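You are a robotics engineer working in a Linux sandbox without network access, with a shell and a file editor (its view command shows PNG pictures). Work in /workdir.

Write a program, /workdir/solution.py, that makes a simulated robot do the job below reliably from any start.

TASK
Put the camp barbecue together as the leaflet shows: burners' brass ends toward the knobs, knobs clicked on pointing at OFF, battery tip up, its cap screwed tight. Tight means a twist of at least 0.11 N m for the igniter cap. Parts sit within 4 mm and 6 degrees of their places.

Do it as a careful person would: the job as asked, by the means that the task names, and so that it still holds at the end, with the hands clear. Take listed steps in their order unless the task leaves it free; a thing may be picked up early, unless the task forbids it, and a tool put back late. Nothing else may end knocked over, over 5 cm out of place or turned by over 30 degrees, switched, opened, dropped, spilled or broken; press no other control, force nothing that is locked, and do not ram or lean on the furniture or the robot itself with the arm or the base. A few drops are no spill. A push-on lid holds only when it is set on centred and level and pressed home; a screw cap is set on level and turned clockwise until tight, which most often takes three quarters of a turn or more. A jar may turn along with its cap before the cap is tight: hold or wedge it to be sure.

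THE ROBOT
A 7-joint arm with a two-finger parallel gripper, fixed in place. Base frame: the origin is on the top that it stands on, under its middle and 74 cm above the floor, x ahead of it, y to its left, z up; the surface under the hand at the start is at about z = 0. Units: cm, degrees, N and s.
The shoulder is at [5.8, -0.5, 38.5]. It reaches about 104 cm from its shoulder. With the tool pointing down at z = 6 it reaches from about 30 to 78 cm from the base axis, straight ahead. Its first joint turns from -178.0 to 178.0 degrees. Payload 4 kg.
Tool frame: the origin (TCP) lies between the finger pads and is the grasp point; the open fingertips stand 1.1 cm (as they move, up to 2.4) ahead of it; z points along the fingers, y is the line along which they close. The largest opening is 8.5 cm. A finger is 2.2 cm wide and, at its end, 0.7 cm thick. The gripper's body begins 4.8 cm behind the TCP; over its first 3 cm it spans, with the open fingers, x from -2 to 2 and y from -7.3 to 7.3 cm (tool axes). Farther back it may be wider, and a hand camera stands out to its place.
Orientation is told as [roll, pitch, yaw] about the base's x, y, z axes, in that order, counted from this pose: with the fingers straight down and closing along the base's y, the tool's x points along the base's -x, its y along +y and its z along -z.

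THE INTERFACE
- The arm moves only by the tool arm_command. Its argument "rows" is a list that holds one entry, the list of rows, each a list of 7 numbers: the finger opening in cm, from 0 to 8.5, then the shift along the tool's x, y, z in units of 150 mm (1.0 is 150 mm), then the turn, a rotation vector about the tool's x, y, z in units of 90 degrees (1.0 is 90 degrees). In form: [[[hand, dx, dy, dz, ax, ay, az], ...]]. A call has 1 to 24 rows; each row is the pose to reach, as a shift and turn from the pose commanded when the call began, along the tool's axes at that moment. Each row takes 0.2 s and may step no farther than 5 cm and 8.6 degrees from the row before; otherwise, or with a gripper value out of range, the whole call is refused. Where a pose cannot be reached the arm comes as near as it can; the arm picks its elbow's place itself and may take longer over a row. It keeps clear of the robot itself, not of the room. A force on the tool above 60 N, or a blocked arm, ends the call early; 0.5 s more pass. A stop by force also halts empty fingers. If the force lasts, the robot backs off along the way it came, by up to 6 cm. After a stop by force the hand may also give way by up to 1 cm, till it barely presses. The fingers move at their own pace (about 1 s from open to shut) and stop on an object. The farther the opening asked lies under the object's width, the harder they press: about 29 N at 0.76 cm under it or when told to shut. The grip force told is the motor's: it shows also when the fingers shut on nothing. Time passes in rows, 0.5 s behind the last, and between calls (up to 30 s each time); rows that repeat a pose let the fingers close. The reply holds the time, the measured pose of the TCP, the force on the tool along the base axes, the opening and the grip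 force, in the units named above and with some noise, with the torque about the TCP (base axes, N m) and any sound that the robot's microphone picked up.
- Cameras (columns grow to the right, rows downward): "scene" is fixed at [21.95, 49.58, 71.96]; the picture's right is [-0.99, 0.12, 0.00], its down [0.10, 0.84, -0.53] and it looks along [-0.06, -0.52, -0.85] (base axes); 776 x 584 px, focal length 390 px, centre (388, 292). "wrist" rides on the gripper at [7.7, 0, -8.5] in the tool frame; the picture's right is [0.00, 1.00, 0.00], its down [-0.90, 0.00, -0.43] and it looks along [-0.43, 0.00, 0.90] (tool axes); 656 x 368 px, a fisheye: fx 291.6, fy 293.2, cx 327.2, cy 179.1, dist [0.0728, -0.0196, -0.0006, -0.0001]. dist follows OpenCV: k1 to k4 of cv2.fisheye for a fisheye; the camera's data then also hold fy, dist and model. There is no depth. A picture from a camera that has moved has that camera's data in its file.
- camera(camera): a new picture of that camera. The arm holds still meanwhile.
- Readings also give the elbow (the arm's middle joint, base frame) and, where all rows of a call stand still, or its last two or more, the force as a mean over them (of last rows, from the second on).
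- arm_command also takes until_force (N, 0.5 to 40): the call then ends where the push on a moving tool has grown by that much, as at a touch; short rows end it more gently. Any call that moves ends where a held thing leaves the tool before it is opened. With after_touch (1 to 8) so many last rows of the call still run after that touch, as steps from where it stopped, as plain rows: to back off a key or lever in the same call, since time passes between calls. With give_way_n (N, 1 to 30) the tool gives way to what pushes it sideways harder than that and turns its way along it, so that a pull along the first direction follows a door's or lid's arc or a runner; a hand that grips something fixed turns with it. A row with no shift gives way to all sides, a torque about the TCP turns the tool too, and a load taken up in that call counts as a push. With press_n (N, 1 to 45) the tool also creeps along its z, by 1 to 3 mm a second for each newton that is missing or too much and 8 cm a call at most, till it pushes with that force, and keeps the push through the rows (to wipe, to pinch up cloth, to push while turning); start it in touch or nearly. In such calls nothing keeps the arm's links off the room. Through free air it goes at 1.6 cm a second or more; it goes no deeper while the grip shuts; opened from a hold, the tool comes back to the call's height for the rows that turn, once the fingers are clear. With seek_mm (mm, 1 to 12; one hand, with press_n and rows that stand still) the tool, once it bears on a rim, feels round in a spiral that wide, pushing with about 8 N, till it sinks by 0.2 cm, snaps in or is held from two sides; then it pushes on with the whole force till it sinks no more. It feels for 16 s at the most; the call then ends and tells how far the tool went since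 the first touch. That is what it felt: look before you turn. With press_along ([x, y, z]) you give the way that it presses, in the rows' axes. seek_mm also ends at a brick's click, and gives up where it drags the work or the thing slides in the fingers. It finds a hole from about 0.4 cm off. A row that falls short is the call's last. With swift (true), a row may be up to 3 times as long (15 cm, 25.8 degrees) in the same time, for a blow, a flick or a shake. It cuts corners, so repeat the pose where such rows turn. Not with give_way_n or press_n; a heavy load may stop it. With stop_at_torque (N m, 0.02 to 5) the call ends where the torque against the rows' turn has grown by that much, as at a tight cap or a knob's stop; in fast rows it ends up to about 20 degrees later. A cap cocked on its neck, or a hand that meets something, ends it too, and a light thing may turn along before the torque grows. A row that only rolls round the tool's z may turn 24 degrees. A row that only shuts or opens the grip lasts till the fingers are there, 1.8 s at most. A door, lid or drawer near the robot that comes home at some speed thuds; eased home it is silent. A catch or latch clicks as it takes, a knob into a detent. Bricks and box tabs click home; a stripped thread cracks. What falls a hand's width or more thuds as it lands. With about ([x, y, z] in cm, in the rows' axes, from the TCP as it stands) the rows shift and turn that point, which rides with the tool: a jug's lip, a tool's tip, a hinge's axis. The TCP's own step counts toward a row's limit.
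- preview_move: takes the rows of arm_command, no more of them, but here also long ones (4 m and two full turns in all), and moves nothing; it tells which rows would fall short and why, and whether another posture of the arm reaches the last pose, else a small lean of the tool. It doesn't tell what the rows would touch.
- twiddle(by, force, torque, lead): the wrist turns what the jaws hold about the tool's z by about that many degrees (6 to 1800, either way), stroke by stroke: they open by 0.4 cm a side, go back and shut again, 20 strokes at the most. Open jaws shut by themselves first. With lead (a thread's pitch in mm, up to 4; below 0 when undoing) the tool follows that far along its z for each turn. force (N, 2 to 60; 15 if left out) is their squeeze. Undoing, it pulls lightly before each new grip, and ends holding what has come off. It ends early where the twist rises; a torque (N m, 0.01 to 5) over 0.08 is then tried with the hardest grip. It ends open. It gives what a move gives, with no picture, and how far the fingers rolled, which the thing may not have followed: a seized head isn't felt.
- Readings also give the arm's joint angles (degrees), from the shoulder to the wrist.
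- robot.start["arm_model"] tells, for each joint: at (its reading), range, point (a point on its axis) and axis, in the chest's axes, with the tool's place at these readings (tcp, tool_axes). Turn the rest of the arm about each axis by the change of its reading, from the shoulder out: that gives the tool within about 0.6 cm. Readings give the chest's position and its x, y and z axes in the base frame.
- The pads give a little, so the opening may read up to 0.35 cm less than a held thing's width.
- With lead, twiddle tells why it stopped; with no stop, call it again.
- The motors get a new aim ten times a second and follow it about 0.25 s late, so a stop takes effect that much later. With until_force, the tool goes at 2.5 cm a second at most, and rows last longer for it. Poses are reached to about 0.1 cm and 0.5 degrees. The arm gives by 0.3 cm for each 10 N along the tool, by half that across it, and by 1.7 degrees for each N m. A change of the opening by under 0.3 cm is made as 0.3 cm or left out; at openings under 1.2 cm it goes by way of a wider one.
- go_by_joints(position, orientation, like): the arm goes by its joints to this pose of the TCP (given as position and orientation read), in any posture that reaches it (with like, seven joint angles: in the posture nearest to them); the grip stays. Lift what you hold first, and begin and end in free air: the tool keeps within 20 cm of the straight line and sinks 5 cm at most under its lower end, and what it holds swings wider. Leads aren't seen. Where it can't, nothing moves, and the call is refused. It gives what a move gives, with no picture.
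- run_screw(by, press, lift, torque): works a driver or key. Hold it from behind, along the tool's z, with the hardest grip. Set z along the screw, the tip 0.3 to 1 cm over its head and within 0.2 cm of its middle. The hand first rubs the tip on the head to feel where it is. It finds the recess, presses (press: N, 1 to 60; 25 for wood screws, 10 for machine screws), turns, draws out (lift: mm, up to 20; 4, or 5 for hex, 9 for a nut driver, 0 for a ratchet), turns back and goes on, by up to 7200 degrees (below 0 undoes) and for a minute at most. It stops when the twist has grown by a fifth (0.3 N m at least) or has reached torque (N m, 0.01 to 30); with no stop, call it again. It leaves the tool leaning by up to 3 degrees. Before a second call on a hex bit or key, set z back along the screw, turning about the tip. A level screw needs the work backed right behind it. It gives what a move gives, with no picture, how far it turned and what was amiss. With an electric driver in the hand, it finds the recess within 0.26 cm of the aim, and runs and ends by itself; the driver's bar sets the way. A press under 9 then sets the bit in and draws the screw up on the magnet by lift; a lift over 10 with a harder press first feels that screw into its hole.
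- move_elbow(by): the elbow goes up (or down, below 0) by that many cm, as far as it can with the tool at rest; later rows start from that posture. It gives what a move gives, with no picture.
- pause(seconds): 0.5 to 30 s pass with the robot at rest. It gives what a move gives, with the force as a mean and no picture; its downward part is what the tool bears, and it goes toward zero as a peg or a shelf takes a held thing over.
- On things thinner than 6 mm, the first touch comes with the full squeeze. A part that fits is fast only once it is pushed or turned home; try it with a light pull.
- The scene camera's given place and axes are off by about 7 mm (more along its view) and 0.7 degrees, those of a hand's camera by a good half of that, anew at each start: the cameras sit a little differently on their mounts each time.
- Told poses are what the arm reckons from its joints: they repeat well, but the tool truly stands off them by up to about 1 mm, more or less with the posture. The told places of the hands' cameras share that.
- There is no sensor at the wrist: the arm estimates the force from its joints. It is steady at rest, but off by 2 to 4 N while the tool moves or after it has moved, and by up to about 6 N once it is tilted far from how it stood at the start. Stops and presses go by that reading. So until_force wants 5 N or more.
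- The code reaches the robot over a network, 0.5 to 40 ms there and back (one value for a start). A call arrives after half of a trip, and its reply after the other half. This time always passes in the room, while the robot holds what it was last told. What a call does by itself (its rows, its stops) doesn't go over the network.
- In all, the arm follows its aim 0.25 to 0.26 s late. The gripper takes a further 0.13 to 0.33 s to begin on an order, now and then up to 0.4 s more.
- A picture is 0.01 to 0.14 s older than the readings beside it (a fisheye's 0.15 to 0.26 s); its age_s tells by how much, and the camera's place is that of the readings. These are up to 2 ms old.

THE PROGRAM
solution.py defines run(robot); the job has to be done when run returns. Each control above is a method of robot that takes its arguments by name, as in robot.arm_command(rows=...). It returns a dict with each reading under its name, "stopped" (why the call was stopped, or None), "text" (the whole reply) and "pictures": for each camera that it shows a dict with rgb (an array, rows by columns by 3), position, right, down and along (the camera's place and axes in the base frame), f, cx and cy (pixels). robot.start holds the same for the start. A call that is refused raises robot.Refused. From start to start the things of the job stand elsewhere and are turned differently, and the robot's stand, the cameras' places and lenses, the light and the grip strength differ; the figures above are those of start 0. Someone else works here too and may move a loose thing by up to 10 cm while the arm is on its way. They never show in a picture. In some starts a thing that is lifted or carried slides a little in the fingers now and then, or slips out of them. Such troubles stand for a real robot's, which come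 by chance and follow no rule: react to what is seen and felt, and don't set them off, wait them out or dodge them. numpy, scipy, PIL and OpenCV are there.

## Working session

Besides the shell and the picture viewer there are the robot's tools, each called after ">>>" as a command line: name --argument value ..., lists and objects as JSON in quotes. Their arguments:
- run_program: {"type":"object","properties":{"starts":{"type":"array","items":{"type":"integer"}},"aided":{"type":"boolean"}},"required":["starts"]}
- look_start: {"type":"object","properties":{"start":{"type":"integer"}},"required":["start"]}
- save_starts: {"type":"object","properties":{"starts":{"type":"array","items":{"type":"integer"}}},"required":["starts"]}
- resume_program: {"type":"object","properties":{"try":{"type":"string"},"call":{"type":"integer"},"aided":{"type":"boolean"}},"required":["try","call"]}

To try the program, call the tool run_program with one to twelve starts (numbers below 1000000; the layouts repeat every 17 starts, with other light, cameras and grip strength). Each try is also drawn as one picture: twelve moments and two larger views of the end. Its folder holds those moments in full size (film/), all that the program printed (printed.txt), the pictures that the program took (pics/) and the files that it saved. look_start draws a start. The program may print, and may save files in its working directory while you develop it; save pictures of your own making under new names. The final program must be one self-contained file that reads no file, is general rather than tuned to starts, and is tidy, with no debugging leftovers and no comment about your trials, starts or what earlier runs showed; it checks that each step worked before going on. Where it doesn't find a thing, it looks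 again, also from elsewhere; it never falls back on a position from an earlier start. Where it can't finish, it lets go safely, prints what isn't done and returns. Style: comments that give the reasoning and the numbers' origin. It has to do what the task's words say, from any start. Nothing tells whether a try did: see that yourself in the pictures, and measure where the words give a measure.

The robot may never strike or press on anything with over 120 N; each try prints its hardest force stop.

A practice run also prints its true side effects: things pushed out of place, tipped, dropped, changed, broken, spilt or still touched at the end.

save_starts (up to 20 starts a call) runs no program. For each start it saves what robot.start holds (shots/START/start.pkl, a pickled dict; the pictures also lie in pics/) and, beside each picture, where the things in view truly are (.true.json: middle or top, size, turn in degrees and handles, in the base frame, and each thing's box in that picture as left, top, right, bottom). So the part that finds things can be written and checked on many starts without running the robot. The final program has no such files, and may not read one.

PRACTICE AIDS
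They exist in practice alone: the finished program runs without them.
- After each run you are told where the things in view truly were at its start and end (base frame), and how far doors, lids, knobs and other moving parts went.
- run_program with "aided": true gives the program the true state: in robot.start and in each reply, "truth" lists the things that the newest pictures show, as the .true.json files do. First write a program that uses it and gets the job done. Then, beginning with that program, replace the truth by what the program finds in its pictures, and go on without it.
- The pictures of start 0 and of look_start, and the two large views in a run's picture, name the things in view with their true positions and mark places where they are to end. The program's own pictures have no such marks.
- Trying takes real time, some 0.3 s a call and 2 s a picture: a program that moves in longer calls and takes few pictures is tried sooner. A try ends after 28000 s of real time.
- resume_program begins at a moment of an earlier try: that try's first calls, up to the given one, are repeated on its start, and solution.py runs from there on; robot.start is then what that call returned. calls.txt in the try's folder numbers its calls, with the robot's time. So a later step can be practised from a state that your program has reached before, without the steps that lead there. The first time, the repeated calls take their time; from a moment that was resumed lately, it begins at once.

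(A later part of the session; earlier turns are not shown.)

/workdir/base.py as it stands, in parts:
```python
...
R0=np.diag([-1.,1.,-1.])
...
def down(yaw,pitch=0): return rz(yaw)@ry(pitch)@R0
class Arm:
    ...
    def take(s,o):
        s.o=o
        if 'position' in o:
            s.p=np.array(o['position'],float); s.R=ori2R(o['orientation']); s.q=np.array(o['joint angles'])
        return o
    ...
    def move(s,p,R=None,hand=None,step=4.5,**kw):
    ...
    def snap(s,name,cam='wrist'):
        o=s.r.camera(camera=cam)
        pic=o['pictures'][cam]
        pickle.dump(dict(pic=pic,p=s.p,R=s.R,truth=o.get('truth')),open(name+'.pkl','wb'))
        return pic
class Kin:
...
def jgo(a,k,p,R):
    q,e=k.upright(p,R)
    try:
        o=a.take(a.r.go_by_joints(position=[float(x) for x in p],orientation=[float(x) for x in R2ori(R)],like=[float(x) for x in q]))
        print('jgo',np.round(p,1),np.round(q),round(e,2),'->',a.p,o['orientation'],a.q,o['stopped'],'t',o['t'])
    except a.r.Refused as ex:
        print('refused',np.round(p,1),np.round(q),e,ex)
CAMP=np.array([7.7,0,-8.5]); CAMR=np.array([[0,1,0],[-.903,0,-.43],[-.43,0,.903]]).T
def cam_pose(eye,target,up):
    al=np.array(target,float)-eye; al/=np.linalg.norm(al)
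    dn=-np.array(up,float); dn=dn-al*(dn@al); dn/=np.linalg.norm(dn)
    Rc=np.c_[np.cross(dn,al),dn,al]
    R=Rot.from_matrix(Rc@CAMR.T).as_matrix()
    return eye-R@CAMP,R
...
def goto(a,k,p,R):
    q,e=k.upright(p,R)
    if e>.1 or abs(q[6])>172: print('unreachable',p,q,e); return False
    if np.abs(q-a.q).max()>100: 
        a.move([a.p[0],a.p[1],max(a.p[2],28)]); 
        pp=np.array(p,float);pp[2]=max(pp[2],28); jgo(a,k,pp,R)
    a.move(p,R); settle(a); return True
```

View /workdir/tmp/v1.png

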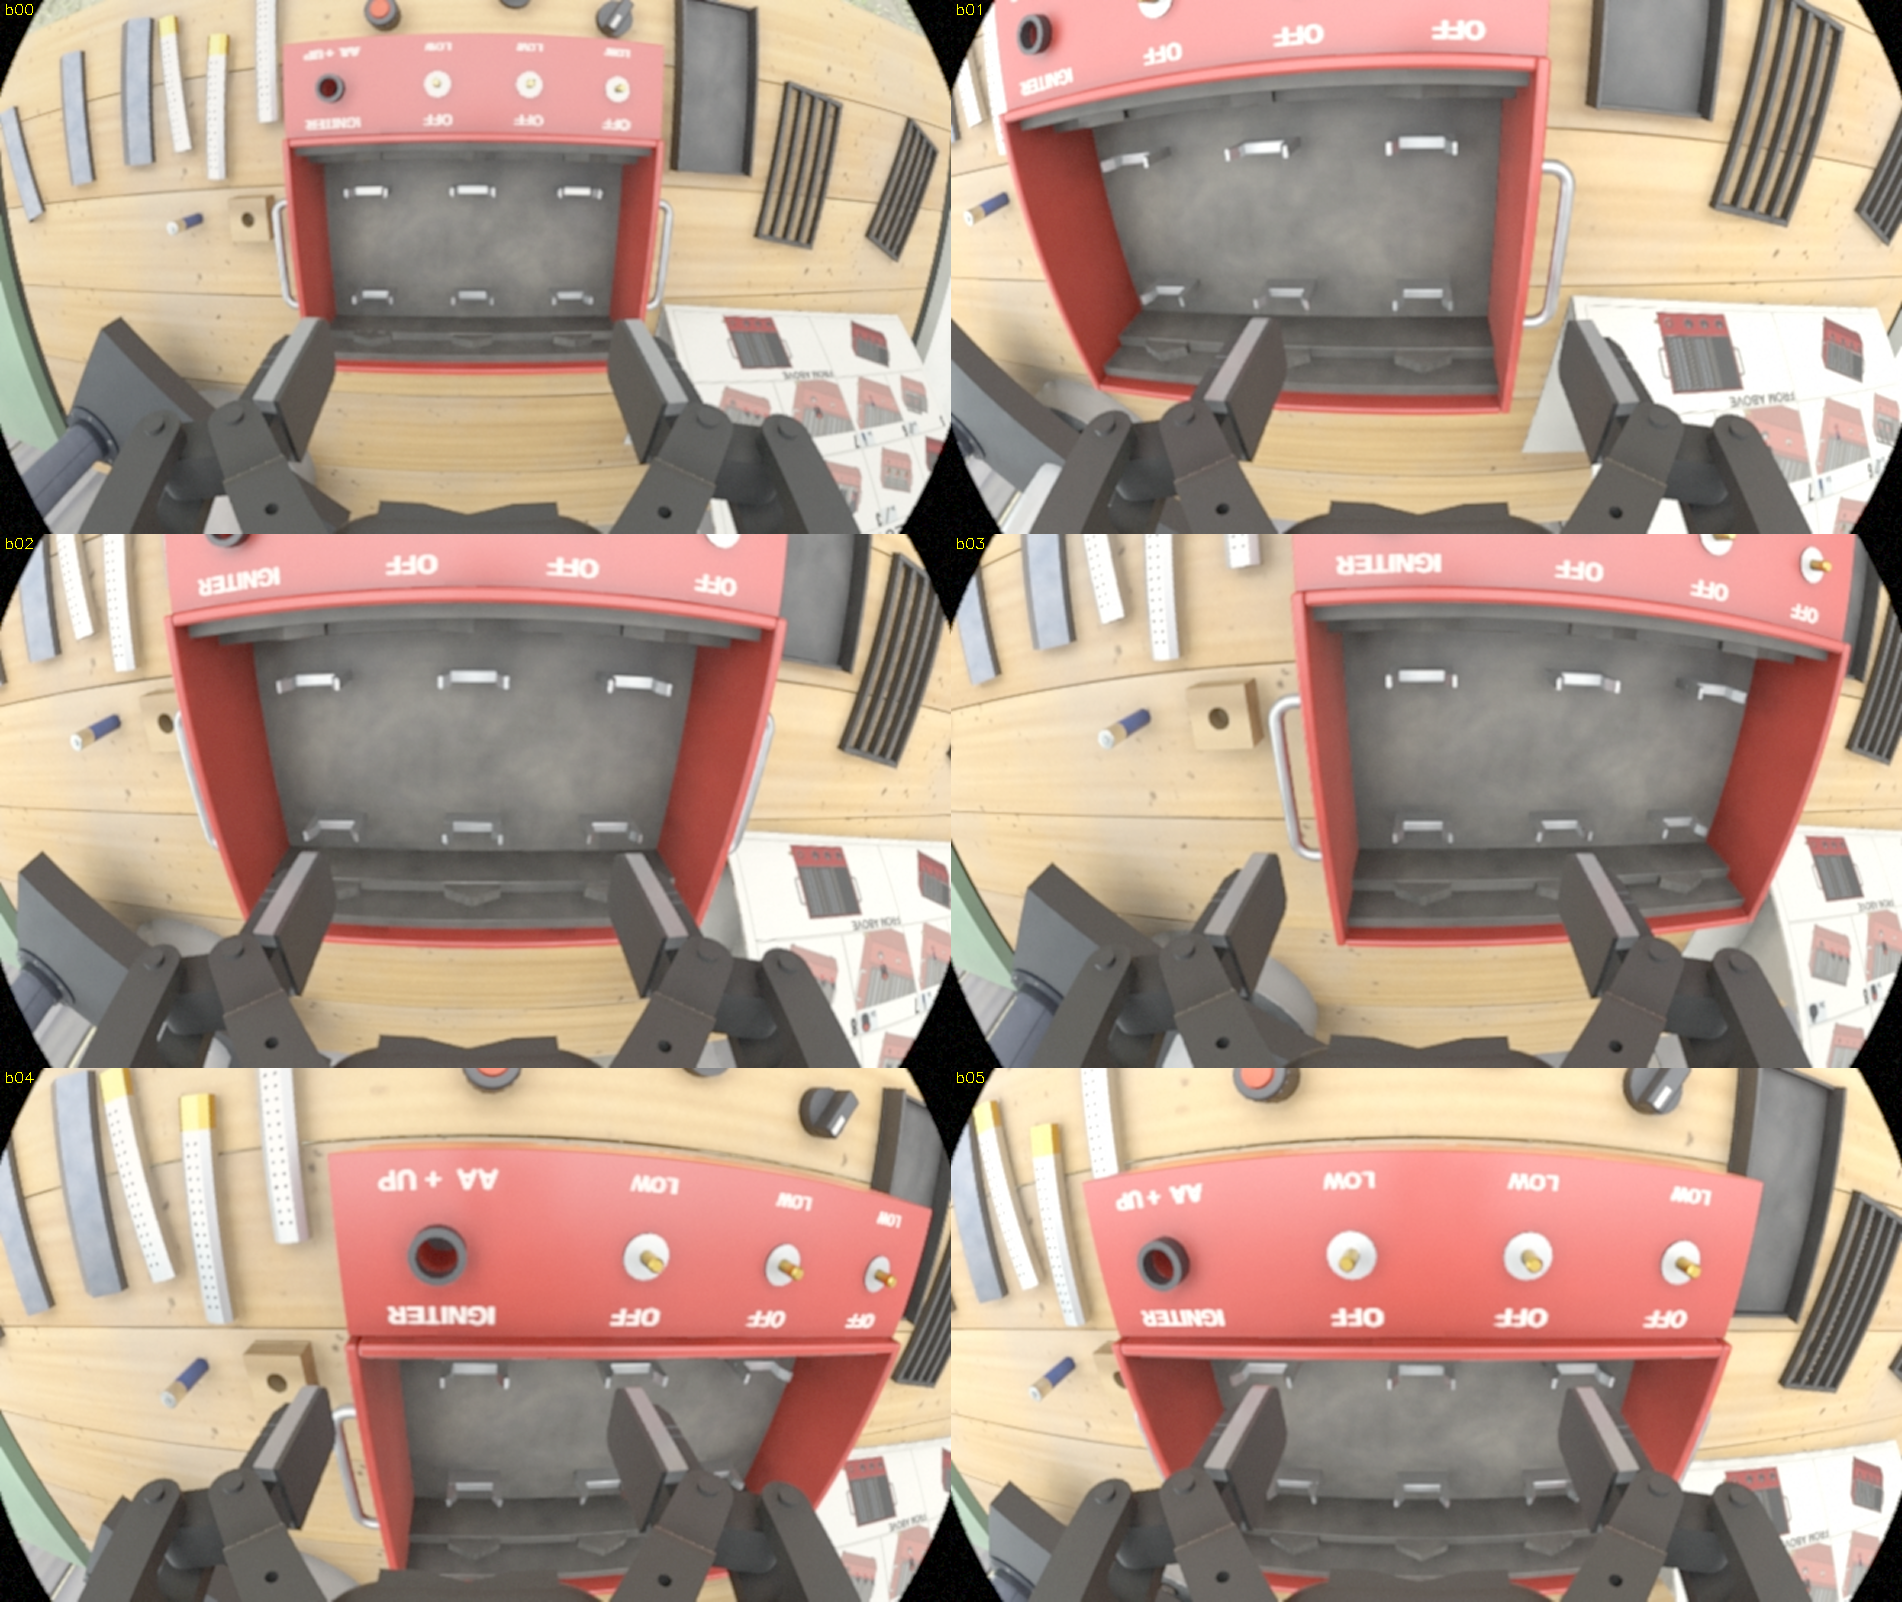

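View /workdir/tmp/v.png

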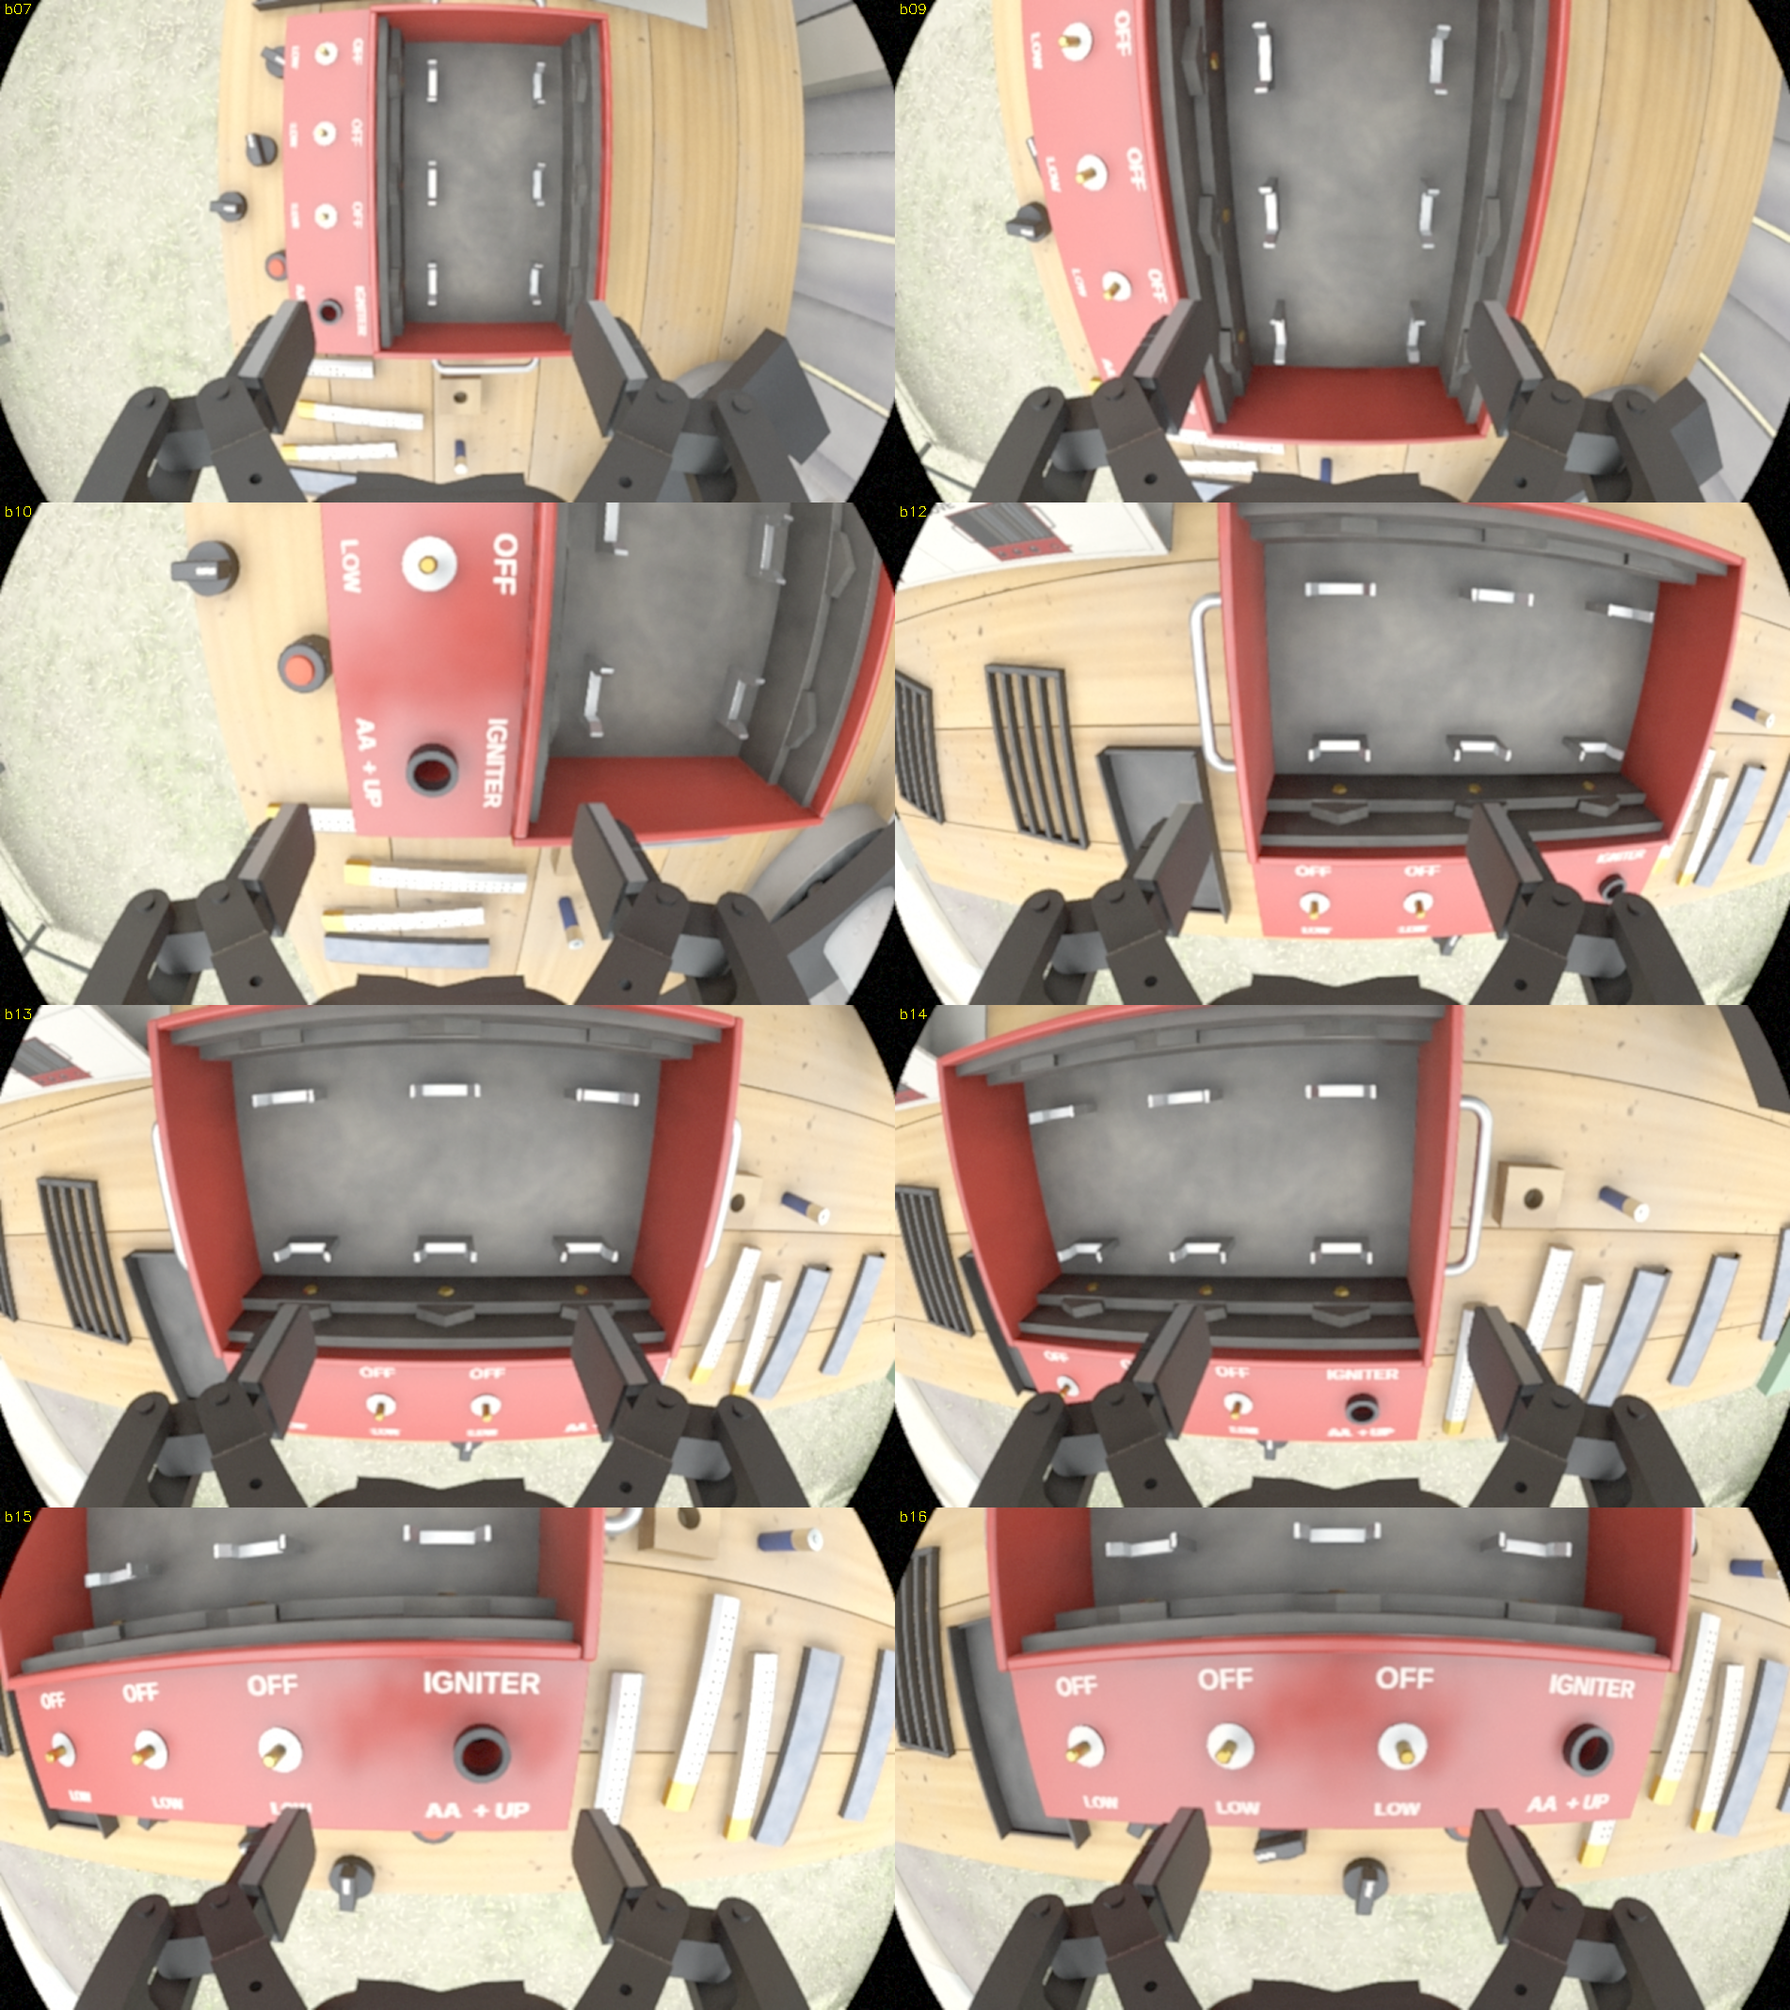

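```bash
cd /workdir; cat > cam.py <<'EOF'
import numpy as np, cv2, pickle, glob
from scipy.spatial.transform import Rotation as Rot
from scipy.optimize import least_squares
np.set_printoptions(precision=3,suppress=True,linewidth=170)
def rz(a): return Rot.from_euler('z',a,degrees=True).as_matrix()
class Cam:
    def __init__(s,pic,he=None):
        s.pic=pic; s.rgb=pic['rgb']
        s.R0=Rot.from_matrix(np.c_[pic['right'],pic['down'],pic['along']]).as_matrix(); s.p0=np.array(pic['position'],float)
        s.fx=pic['f'];s.fy=pic.get('fy',pic['f']);s.c=np.array([pic['cx'],pic['cy']]);s.k=pic.get('dist') if pic.get('model')=='fisheye' else None
        s.set(np.zeros(6) if he is None else he)
    def set(s,he):
        s.p=s.p0+s.R0@he[:3]; s.R=s.R0@cv2.Rodrigues(np.radians(he[3:6]))[0]; return s
    def proj(s,P):
        Q=(np.asarray(P,float)-s.p)@s.R
        if s.k is None: return Q[...,:2]/Q[...,2:]*[s.fx,s.fy]+s.c-.5
        r=np.hypot(Q[...,0],Q[...,1])+1e-9; t=np.arctan2(r,Q[...,2]); t2=t*t;k=s.k
        d=t*(1+t2*(k[0]+t2*(k[1]+t2*(k[2]+t2*k[3]))))/r
        return Q[...,:2]*d[...,None]*[s.fx,s.fy]+s.c
    def ray(s,uv):
        if s.k is None:
            m=(np.asarray(uv,float)-s.c+.5)/[s.fx,s.fy]; v=np.concatenate([m,np.ones_like(m[...,:1])],-1); v/=np.linalg.norm(v,axis=-1,keepdims=True); return v@s.R.T
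        m=(np.asarray(uv,float)-s.c)/[s.fx,s.fy]; d=np.linalg.norm(m,axis=-1)+1e-9; t=d.copy();k=s.k
        for _ in range(10):
            t2=t*t; t=d/(1+t2*(k[0]+t2*(k[1]+t2*(k[2]+t2*k[3]))))
        return np.concatenate([m*(np.sin(t)/d)[...,None],np.cos(t)[...,None]],-1)@s.R.T
    def hit(s,uv,z):
        v=s.ray(uv); return s.p+v*((z-s.p[2])/v[...,2])[...,None]
    def rect(s,o,ex,ey,xr,yr,res):
        xs=np.arange(xr[0],xr[1],res);ys=np.arange(yr[1],yr[0],-res)
        P=o+xs[None,:,None]*ex+ys[:,None,None]*ey
        uv=s.proj(P).astype(np.float32)
        return cv2.remap(s.rgb,uv[...,0],uv[...,1],cv2.INTER_CUBIC)
def load(f,he=None): return Cam(pickle.load(open(f,'rb'))['pic'],he)
def grid(im,xr,yr,res,step=1):
    im=im.copy()
    for x in np.arange(np.ceil(xr[0]/step)*step,xr[1],step):
        u=int(round((x-xr[0])/res))
        for y in np.arange(np.ceil(yr[0]/step)*step,yr[1],step):
            v=int(round((yr[1]-y)/res)); cv2.circle(im,(u,v),1,(0,200,0),-1)
        cv2.putText(im,f'{x:g}',(u-6,12),0,.35,(0,0,255),1)
    for y in np.arange(np.ceil(yr[0]/step)*step,yr[1],step):
        v=int(round((yr[1]-y)/res)); cv2.putText(im,f'{y:g}',(0,v+4),0,.35,(0,0,255),1)
    return im
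def gam(im,g=.6): return (255*(im/255.)**g).astype(np.uint8)
def save(ims,cols,f='tmp/v.png'):
    H=max(i.shape[0] for i in ims);W=max(i.shape[1] for i in ims)
    ims=[cv2.copyMakeBorder(i,0,H-i.shape[0]+2,0,W-i.shape[1]+2,cv2.BORDER_CONSTANT) for i in ims]
    while len(ims)%cols: ims.append(ims[0]*0)
    cv2.imwrite(f,np.vstack([np.hstack(ims[k:k+cols]) for k in range(0,len(ims),cols)])[:,:,::-1])
EOF
cat > ba.py <<'EOF'
from cam import *
cs=[load(f) for f in sorted(glob.glob('runs/006_start4/b*.pkl'))]
B=rz(135);c=np.array([47.1,1.8,0])
# blobs: white on red
obs=[]
nom=np.array([[-10.4,-9.5,9],[-4,-9.5,9],[2.4,-9.5,9]])
for i,cm in enumerate(cs):
    g=cm.rgb[...,1].astype(np.float32)
    for j,n in enumerate(nom):
        P=c+B@n; uv=cm.proj(P)
        if not(20<uv[0]<636 and 15<uv[1]<215): continue
        for it in range(3):
            an=np.linspace(0,2*np.pi,48,endpoint=False); rr=np.arange(.5,2.0,.02)
            Q=P+np.stack([np.cos(an),np.sin(an),0*an],1)[:,None]*rr[None,:,None]
            m=cm.proj(Q).astype(np.float32); pr=cv2.remap(cm.rgb[...,2].astype(np.float32),m[...,0],m[...,1],cv2.INTER_CUBIC)
            gr=-np.gradient(cv2.GaussianBlur(pr,(11,1),2.5),axis=1); k=gr.argmax(1)
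            E=Q[np.arange(48),k,:2]
            r=least_squares(lambda x:np.linalg.norm(E-x[:2],axis=1)-x[2],[*P[:2],1],loss='cauchy',f_scale=.02)
            P=np.r_[r.x[:2],P[2]]
        ok=(np.abs(r.fun)<.04).mean()
        print(i,j,B.T@(P-c),r.x[2],ok)
        if ok>.6: obs.append((i,j,cm.proj(P),r.x[2]/(cm.p[2]-P[2])))
def res(x):
    for cm in cs: cm.set(x[:6])
    return np.concatenate([cs[i].proj(c+B@x[6+3*j:9+3*j])-uv for i,j,uv,_ in obs]+[x[:6]*.02])
r=least_squares(res,np.r_[np.zeros(6),nom.ravel()],loss='soft_l1',f_scale=.5)
print(r.x[:6],r.x[6:].reshape(3,3),np.std(r.fun));print(r.fun[:-6].reshape(-1,2).T)
print([round(k*(cs[i].p[2]-r.x[8+3*j]),3) for i,j,uv,k in obs])
np.save('tmp/he4.npy',r.x)
EOF
python3 ba.py
```

```text
0 0 [-10.322  -9.625   9.   ] 0.93771221980183 1.0
0 1 [-3.762 -9.627  9.   ] 0.9369078465219716 1.0
0 2 [ 2.791 -9.638  9.   ] 0.9440788940258285 1.0
3 0 [-10.644  -9.553   9.   ] 0.936291744609252 0.7083333333333334
4 0 [-10.685  -9.399   9.   ] 0.9431733038123086 0.8958333333333334
4 1 [-4.018 -9.412  9.   ] 0.9386996011328671 0.9791666666666666
4 2 [ 2.631 -9.423  9.   ] 0.9325257063665837 1.0
5 0 [-10.46   -9.407   9.   ] 0.9362431120556255 0.8958333333333334
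5 1 [-3.816 -9.419  9.   ] 0.9262288768836211 1.0
5 2 [ 2.819 -9.429  9.   ] 0.9247446356309789 1.0
6 0 [-10.267  -9.415   9.   ] 0.9327553320508923 1.0
6 1 [-3.638 -9.424  9.   ] 0.925318912147869 1.0
6 2 [ 2.97  -9.436  9.   ] 0.9280830767794824 0.8958333333333334
7 0 [-10.65   -9.675   9.   ] 0.9402836207151819 1.0
7 1 [-4.102 -9.7    9.   ] 0.9381671673648212 0.9791666666666666
7 2 [ 2.47  -9.716  9.   ] 0.9430352414303971 0.9791666666666666
8 1 [-3.805 -9.59   9.   ] 0.9284435049056783 1.0
8 2 [ 2.829 -9.605  9.   ] 0.9364350936492367 0.9583333333333334
9 0 [-10.418  -9.781   9.   ] 0.9243958928538447 0.9166666666666666
9 1 [-3.82  -9.806  9.   ] 0.9288267537216983 0.8958333333333334
9 2 [ 2.779 -9.83   9.   ] 0.9326189422102626 0.875
10 2 [ 2.663 -9.609  9.   ] 0.9243562580620709 1.0
15 0 [-10.794  -9.485   9.   ] 0.9381459332636561 0.8541666666666666
15 1 [-4.203 -9.498  9.   ] 0.9316712154937195 0.8958333333333334
15 2 [ 2.416 -9.525  9.   ] 0.9390771434599536 0.9791666666666666
16 0 [-10.648  -9.502   9.   ] 0.9250977301135713 0.8958333333333334
16 1 [-4.022 -9.527  9.   ] 0.9359986268204424 0.9791666666666666
16 2 [ 2.627 -9.539  9.   ] 0.9358415365715959 1.0
17 0 [-10.476  -9.548   9.   ] 0.9355646497178302 1.0
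17 1 [-3.813 -9.569  9.   ] 0.941738588841408 0.9583333333333334
17 2 [ 2.868 -9.58   9.   ] 0.9446694900360324 0.8958333333333334
[ 0.113  0.361 -0.604  0.121 -0.046 -0.107] [[-10.327  -9.496  10.001]
 [ -3.828  -9.496  10.005]
 [  2.667  -9.496  10.01 ]] 0.16392439724051283
[[ 0.431  0.388  0.296 -0.374 -0.121 -0.036  0.063 -0.011 -0.002  0.016 -0.092 -0.197 -0.373  0.148  0.233  0.215 -0.206 -0.112  0.043  0.092  0.144  0.002 -0.244
  -0.034  0.044 -0.134 -0.02  -0.08   0.238  0.081 -0.15 ]
 [ 0.027 -0.068 -0.07   0.059  0.094  0.172  0.21  -0.01   0.024  0.008 -0.175 -0.181 -0.126 -0.045  0.094  0.057 -0.089 -0.224 -0.172 -0.059  0.134  0.139  0.287
   0.343  0.185  0.132 -0.06  -0.    -0.122 -0.256 -0.149]]
[np.float64(0.928), np.float64(0.927), np.float64(0.934), np.float64(0.921), np.float64(0.924), np.float64(0.92), np.float64(0.913), np.float64(0.918), np.float64(0.908), np.float64(0.906), np.float64(0.914), np.float64(0.907), np.float64(0.909), np.float64(0.93), np.float64(0.928), np.float64(0.932), np.float64(0.913), np.float64(0.92), np.float64(0.909), np.float64(0.913), np.float64(0.916), np.float64(0.904), np.float64(0.918), np.float64(0.911), np.float64(0.918), np.float64(0.905), np.float64(0.915), np.float64(0.915), np.float64(0.915), np.float64(0.921), np.float64(0.923)]
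```

```bash
cd /workdir; cat > r1.py <<'EOF'
from cam import *
he=np.load('tmp/he4.npy')[:6]
cs=[load(f,he) for f in sorted(glob.glob('runs/006_start4/b*.pkl'))]
B=rz(135);c=np.array([47.1,1.8,0])
xr=(-18,18);yr=(-14.5,-3);res=.02
save([grid(cs[i].rect(c+[0,0,z],B[:,0],B[:,1],xr,yr,res),xr,yr,res) for i,z in ((5,9.9),(16,9.9),(5,10.9))],1)
EOF
python3 r1.py
```

```text
(no output)
```

View /workdir/tmp/v.png

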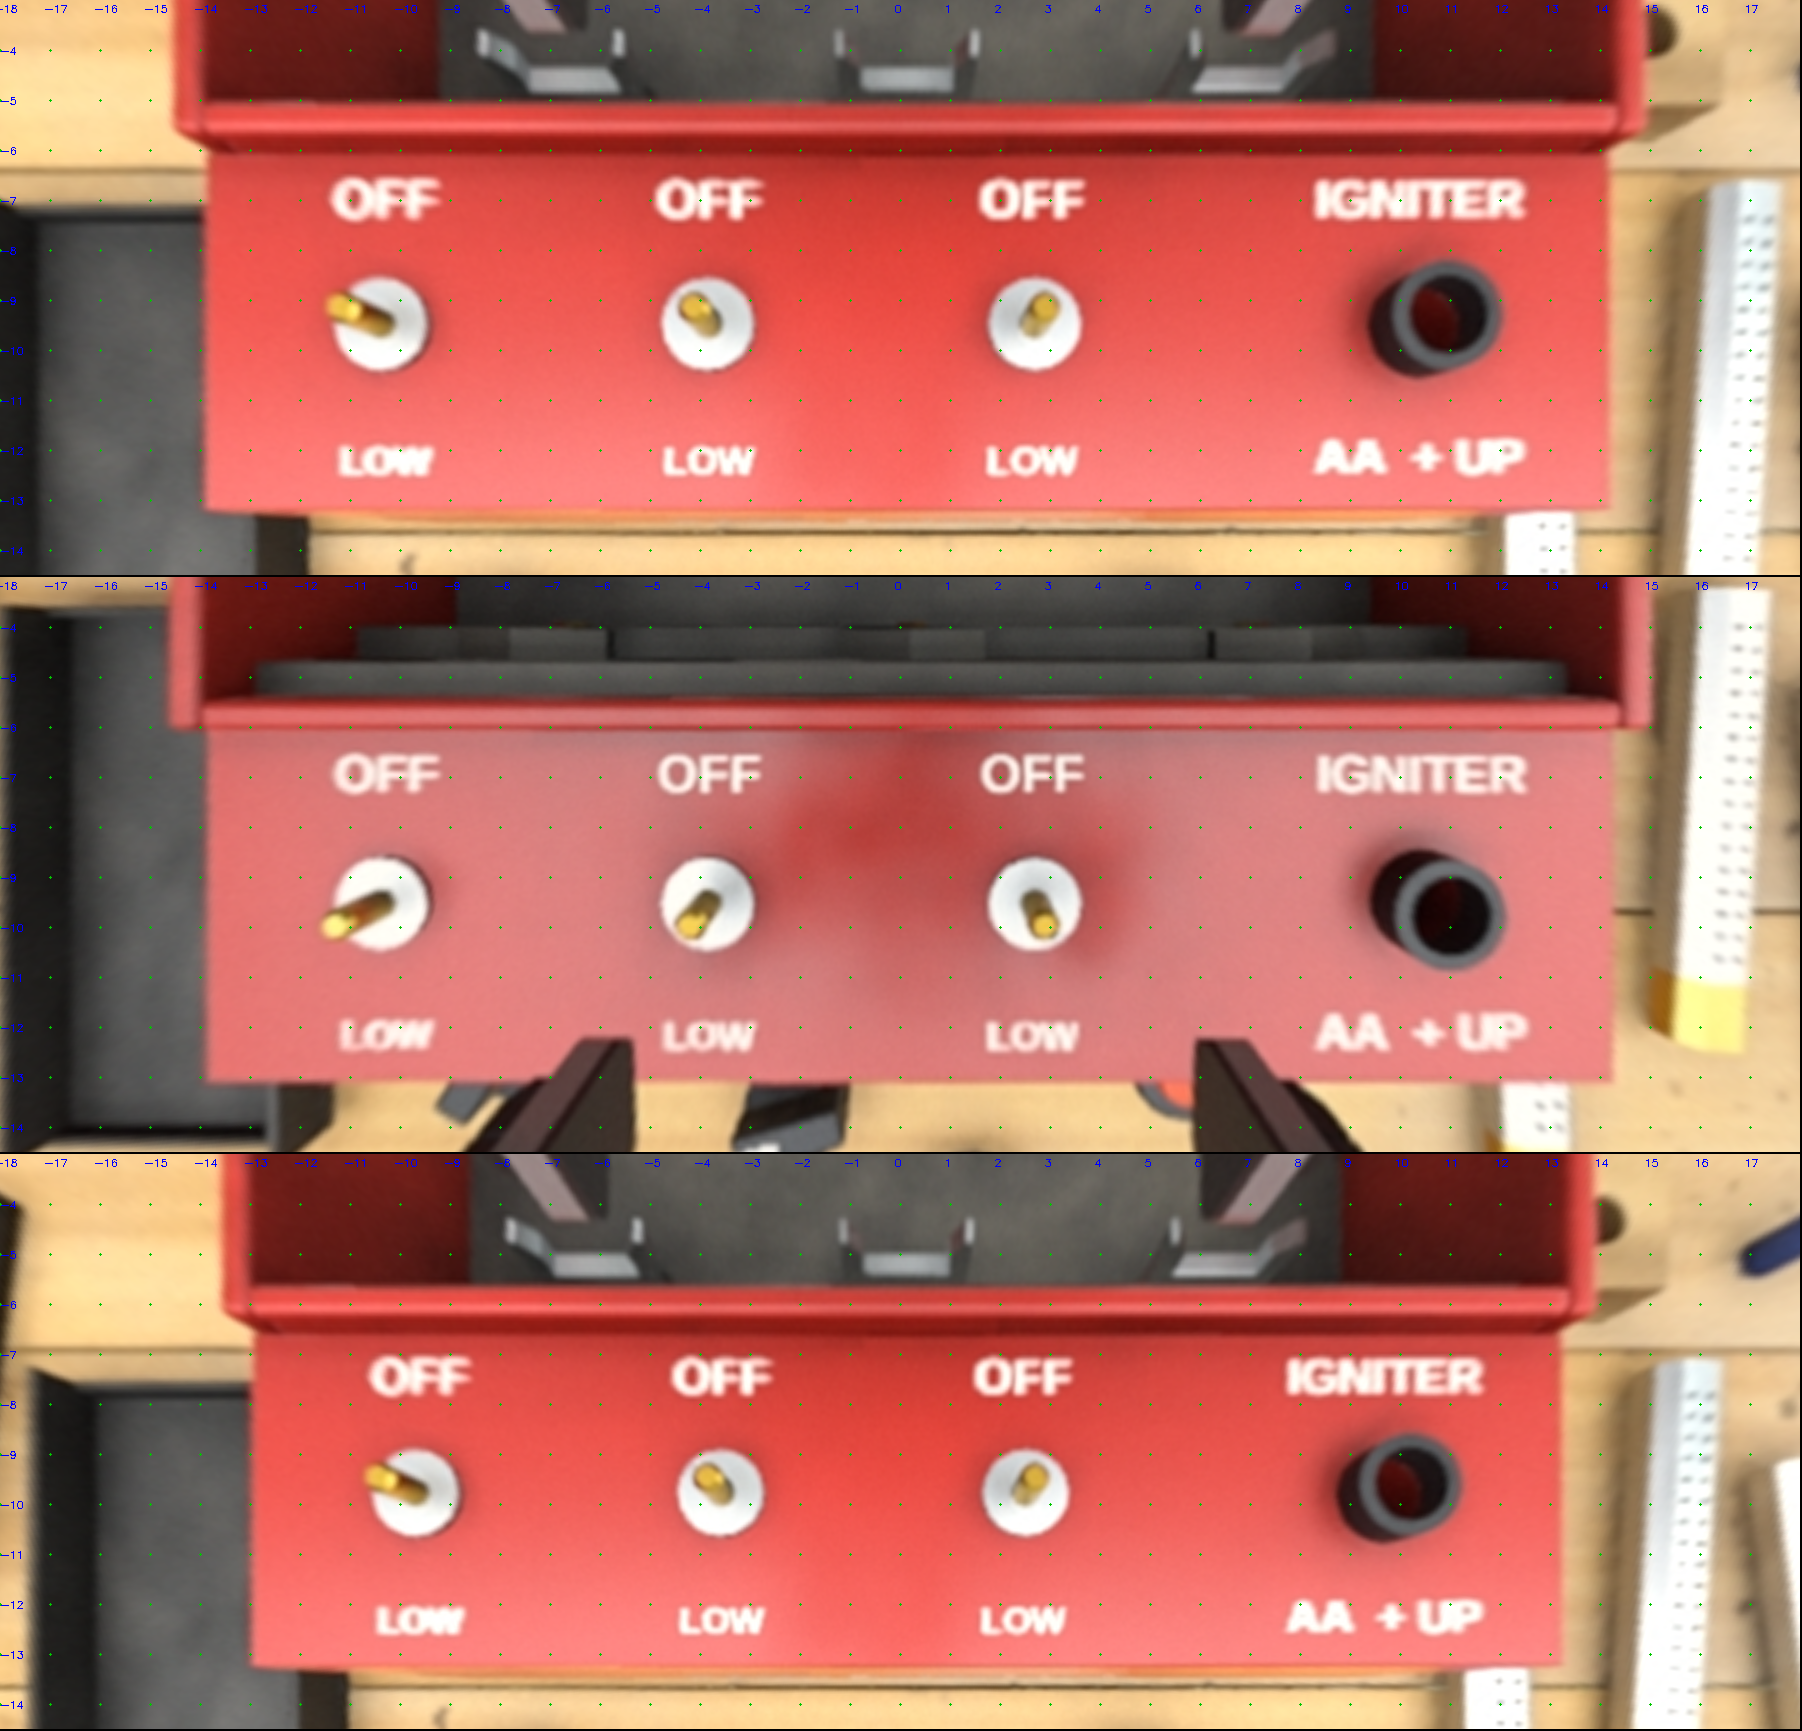

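```bash
cd /workdir; cat > r2.py <<'EOF'
from cam import *
he=np.load('tmp/he4.npy')[:6]
cs=[load(f,he) for f in sorted(glob.glob('runs/006_start4/b*.pkl'))]
B=rz(135);c=np.array([47.1,1.8,0])
def sweep(name,x,y,hx,hy,zs,views=None):
    out=[]
    vs=[cm for i,cm in enumerate(cs) if (views is None or i in views) and (lambda u:20<u[0]<636 and 15<u[1]<205)(cm.proj(c+B@[x,y,np.mean(zs)]))]
    for z in zs:
        ps=[cm.rect(c+[0,0,z],B[:,0],B[:,1],(x-hx,x+hx),(y-hy,y+hy),.04)[...,1].astype(np.float32) for cm in vs]
        ps=[p-cv2.GaussianBlur(p,(0,0),12) for p in ps]
        ps=[(p-p.mean())/p.std() for p in ps]
        out.append(np.mean(ps,0).var())
    k=np.argmax(out);print(name,len(vs),round(zs[k],2),round(out[k],2))
zs=np.arange(8,12.5,.05)
sweep('OFF',-3.8,-7,1.4,.6,zs);sweep('IGN',10.3,-7,2.4,.6,zs);sweep('LOW',2.7,-12.2,1.4,.6,zs)
sweep('well',10.3,-9.5,1.3,1.3,zs)
sweep('stem',2.67,-9.5,.4,.4,np.arange(10.5,12.5,.05))
zs=np.arange(-2,2,.05)
sweep('table',22,3,3,3,zs);sweep('table',-18,5,2,4,zs);sweep('table',0,16,6,2,zs)
zs=np.arange(2,8,.05)
for x in (-8.9,0.1,9.1):
    for y in (-1,8): sweep('saddle',x,y,1.,1.5,zs)
xr=(-15,15);yr=(-7,14.5);res=.033
save([grid(gam(cs[i].rect(c+[0,0,z],B[:,0],B[:,1],xr,yr,res)),xr,yr,res) for i,z in ((2,4.5),(13,4.5),(0,10.9),(7,10.9))],2)
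EOF
python3 r2.py
```

```text
OFF 13 9.85 0.95
IGN 11 9.8 0.94
LOW 6 9.8 0.94
well 9 10.6 0.8
stem 9 10.5 0.48
table 9 1.95 0.31
table 8 0.95 0.22
table 5 1.0 0.22
saddle 14 4.55 0.91
saddle 11 4.45 0.93
saddle 14 4.55 0.94
saddle 12 4.45 0.94
saddle 12 4.55 0.85
saddle 9 4.45 0.9
```

View /workdir/tmp/v.png

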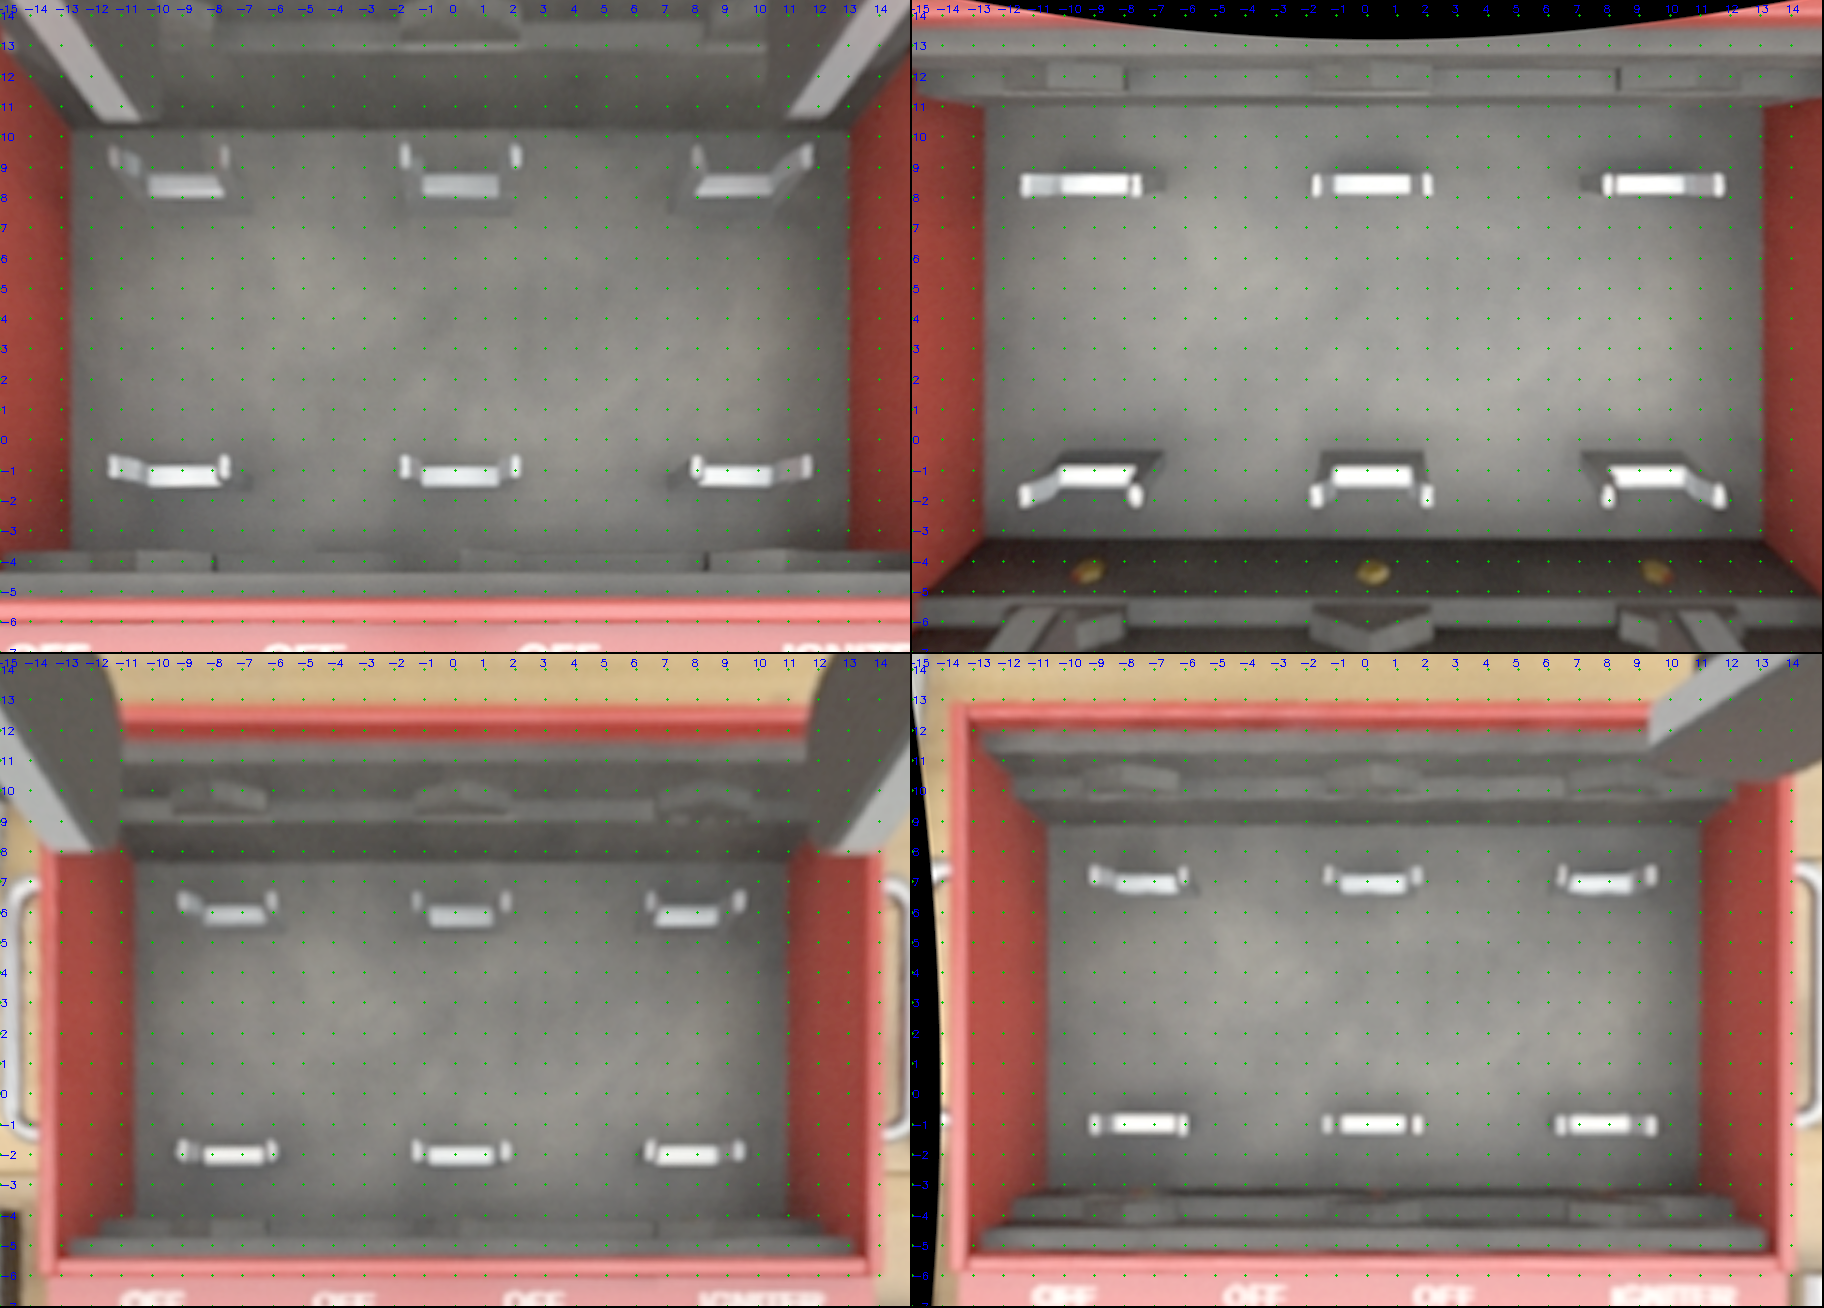

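```bash
cd /workdir; cat base.py > solution.py; cat >> solution.py <<'EOF'
def run(robot):
    a=Arm(robot);k=Kin(robot.start)
    tr=robot.start['truth']
    def th(n,j=0):
        b=[t for t in tr if t['name']==n][j]
        c=np.array(b['centre']);c[2]=0;return c,rz(b['yaw'])
    jgo(a,k,[50,0,35],down(225))
    i=0
    def shot(eye,tgt,up,name):
        nonlocal i
        p,R=cam_pose(c+B@np.array(eye,float),c+B@np.array(tgt,float),B@np.array(up,float))
        if goto(a,k,p,R): a.snap(f'{name}{i:02d}')
        i+=1
    def up(): a.move([a.p[0],a.p[1],25])
    c,B=th('camp barbecue')
    def tshot(p,R,name):
        nonlocal i
        if goto(a,k,c+B@np.array(p,float),B@R): a.snap(f'{name}{i:02d}')
        i+=1
    for yaw in (90,0,-90):
        for pit in (25,0,-30):
            R=down(yaw,pit); al=R@np.array([-.2,0,.98]); eye=np.array([-3.8,-9.5,10])-al*21
            tshot(eye-R@CAMP,R,'b')
        up()
    for yaw,pit in ((90,-25),(-90,-25)):
        R=down(yaw,pit); al=R@np.array([-.35,0,.94]); eye=np.array([0,3.6+np.sign(yaw)*8,8])-al*20
        tshot(eye-R@CAMP,R,'b'); up()
    def around(n,j,views,z,d=15):
        nonlocal c,B
        c,B=th(n,j); up(); a.move([c[0],c[1],25]) if np.hypot(c[0],c[1])<70 else None
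        for yaw,pit,y in views:
            R=down(yaw,pit); al=R@np.array([-.2,0,.98]); eye=np.array([0,y,z])-al*d
            tshot(eye-R@CAMP,R,n.split()[-1]); a.move(a.p+[0,0,8])
    around('gas knob',1,[(10,10,0),(10,-30,0),(-80,-30,0),(-170,-20,0)],2.7,15.5)
    around('igniter cap',0,[(-110,10,0),(-110,-35,0)],3,15.5)
    around('burner tube',1,[(90,10,-5),(90,-40,-7),(0,10,0)],1.6,16)
    around('flame guard',1,[(90,10,-5),(90,-45,-8),(0,10,0)],2,16)
    around('griddle plate',0,[(0,10,0),(90,10,0),(180,-20,0),(-90,-20,3)],2,20)
    around('grill grate',0,[(0,10,0),(-90,10,0),(0,-30,0)],2,20)
EOF
```

```text
(no output)
```

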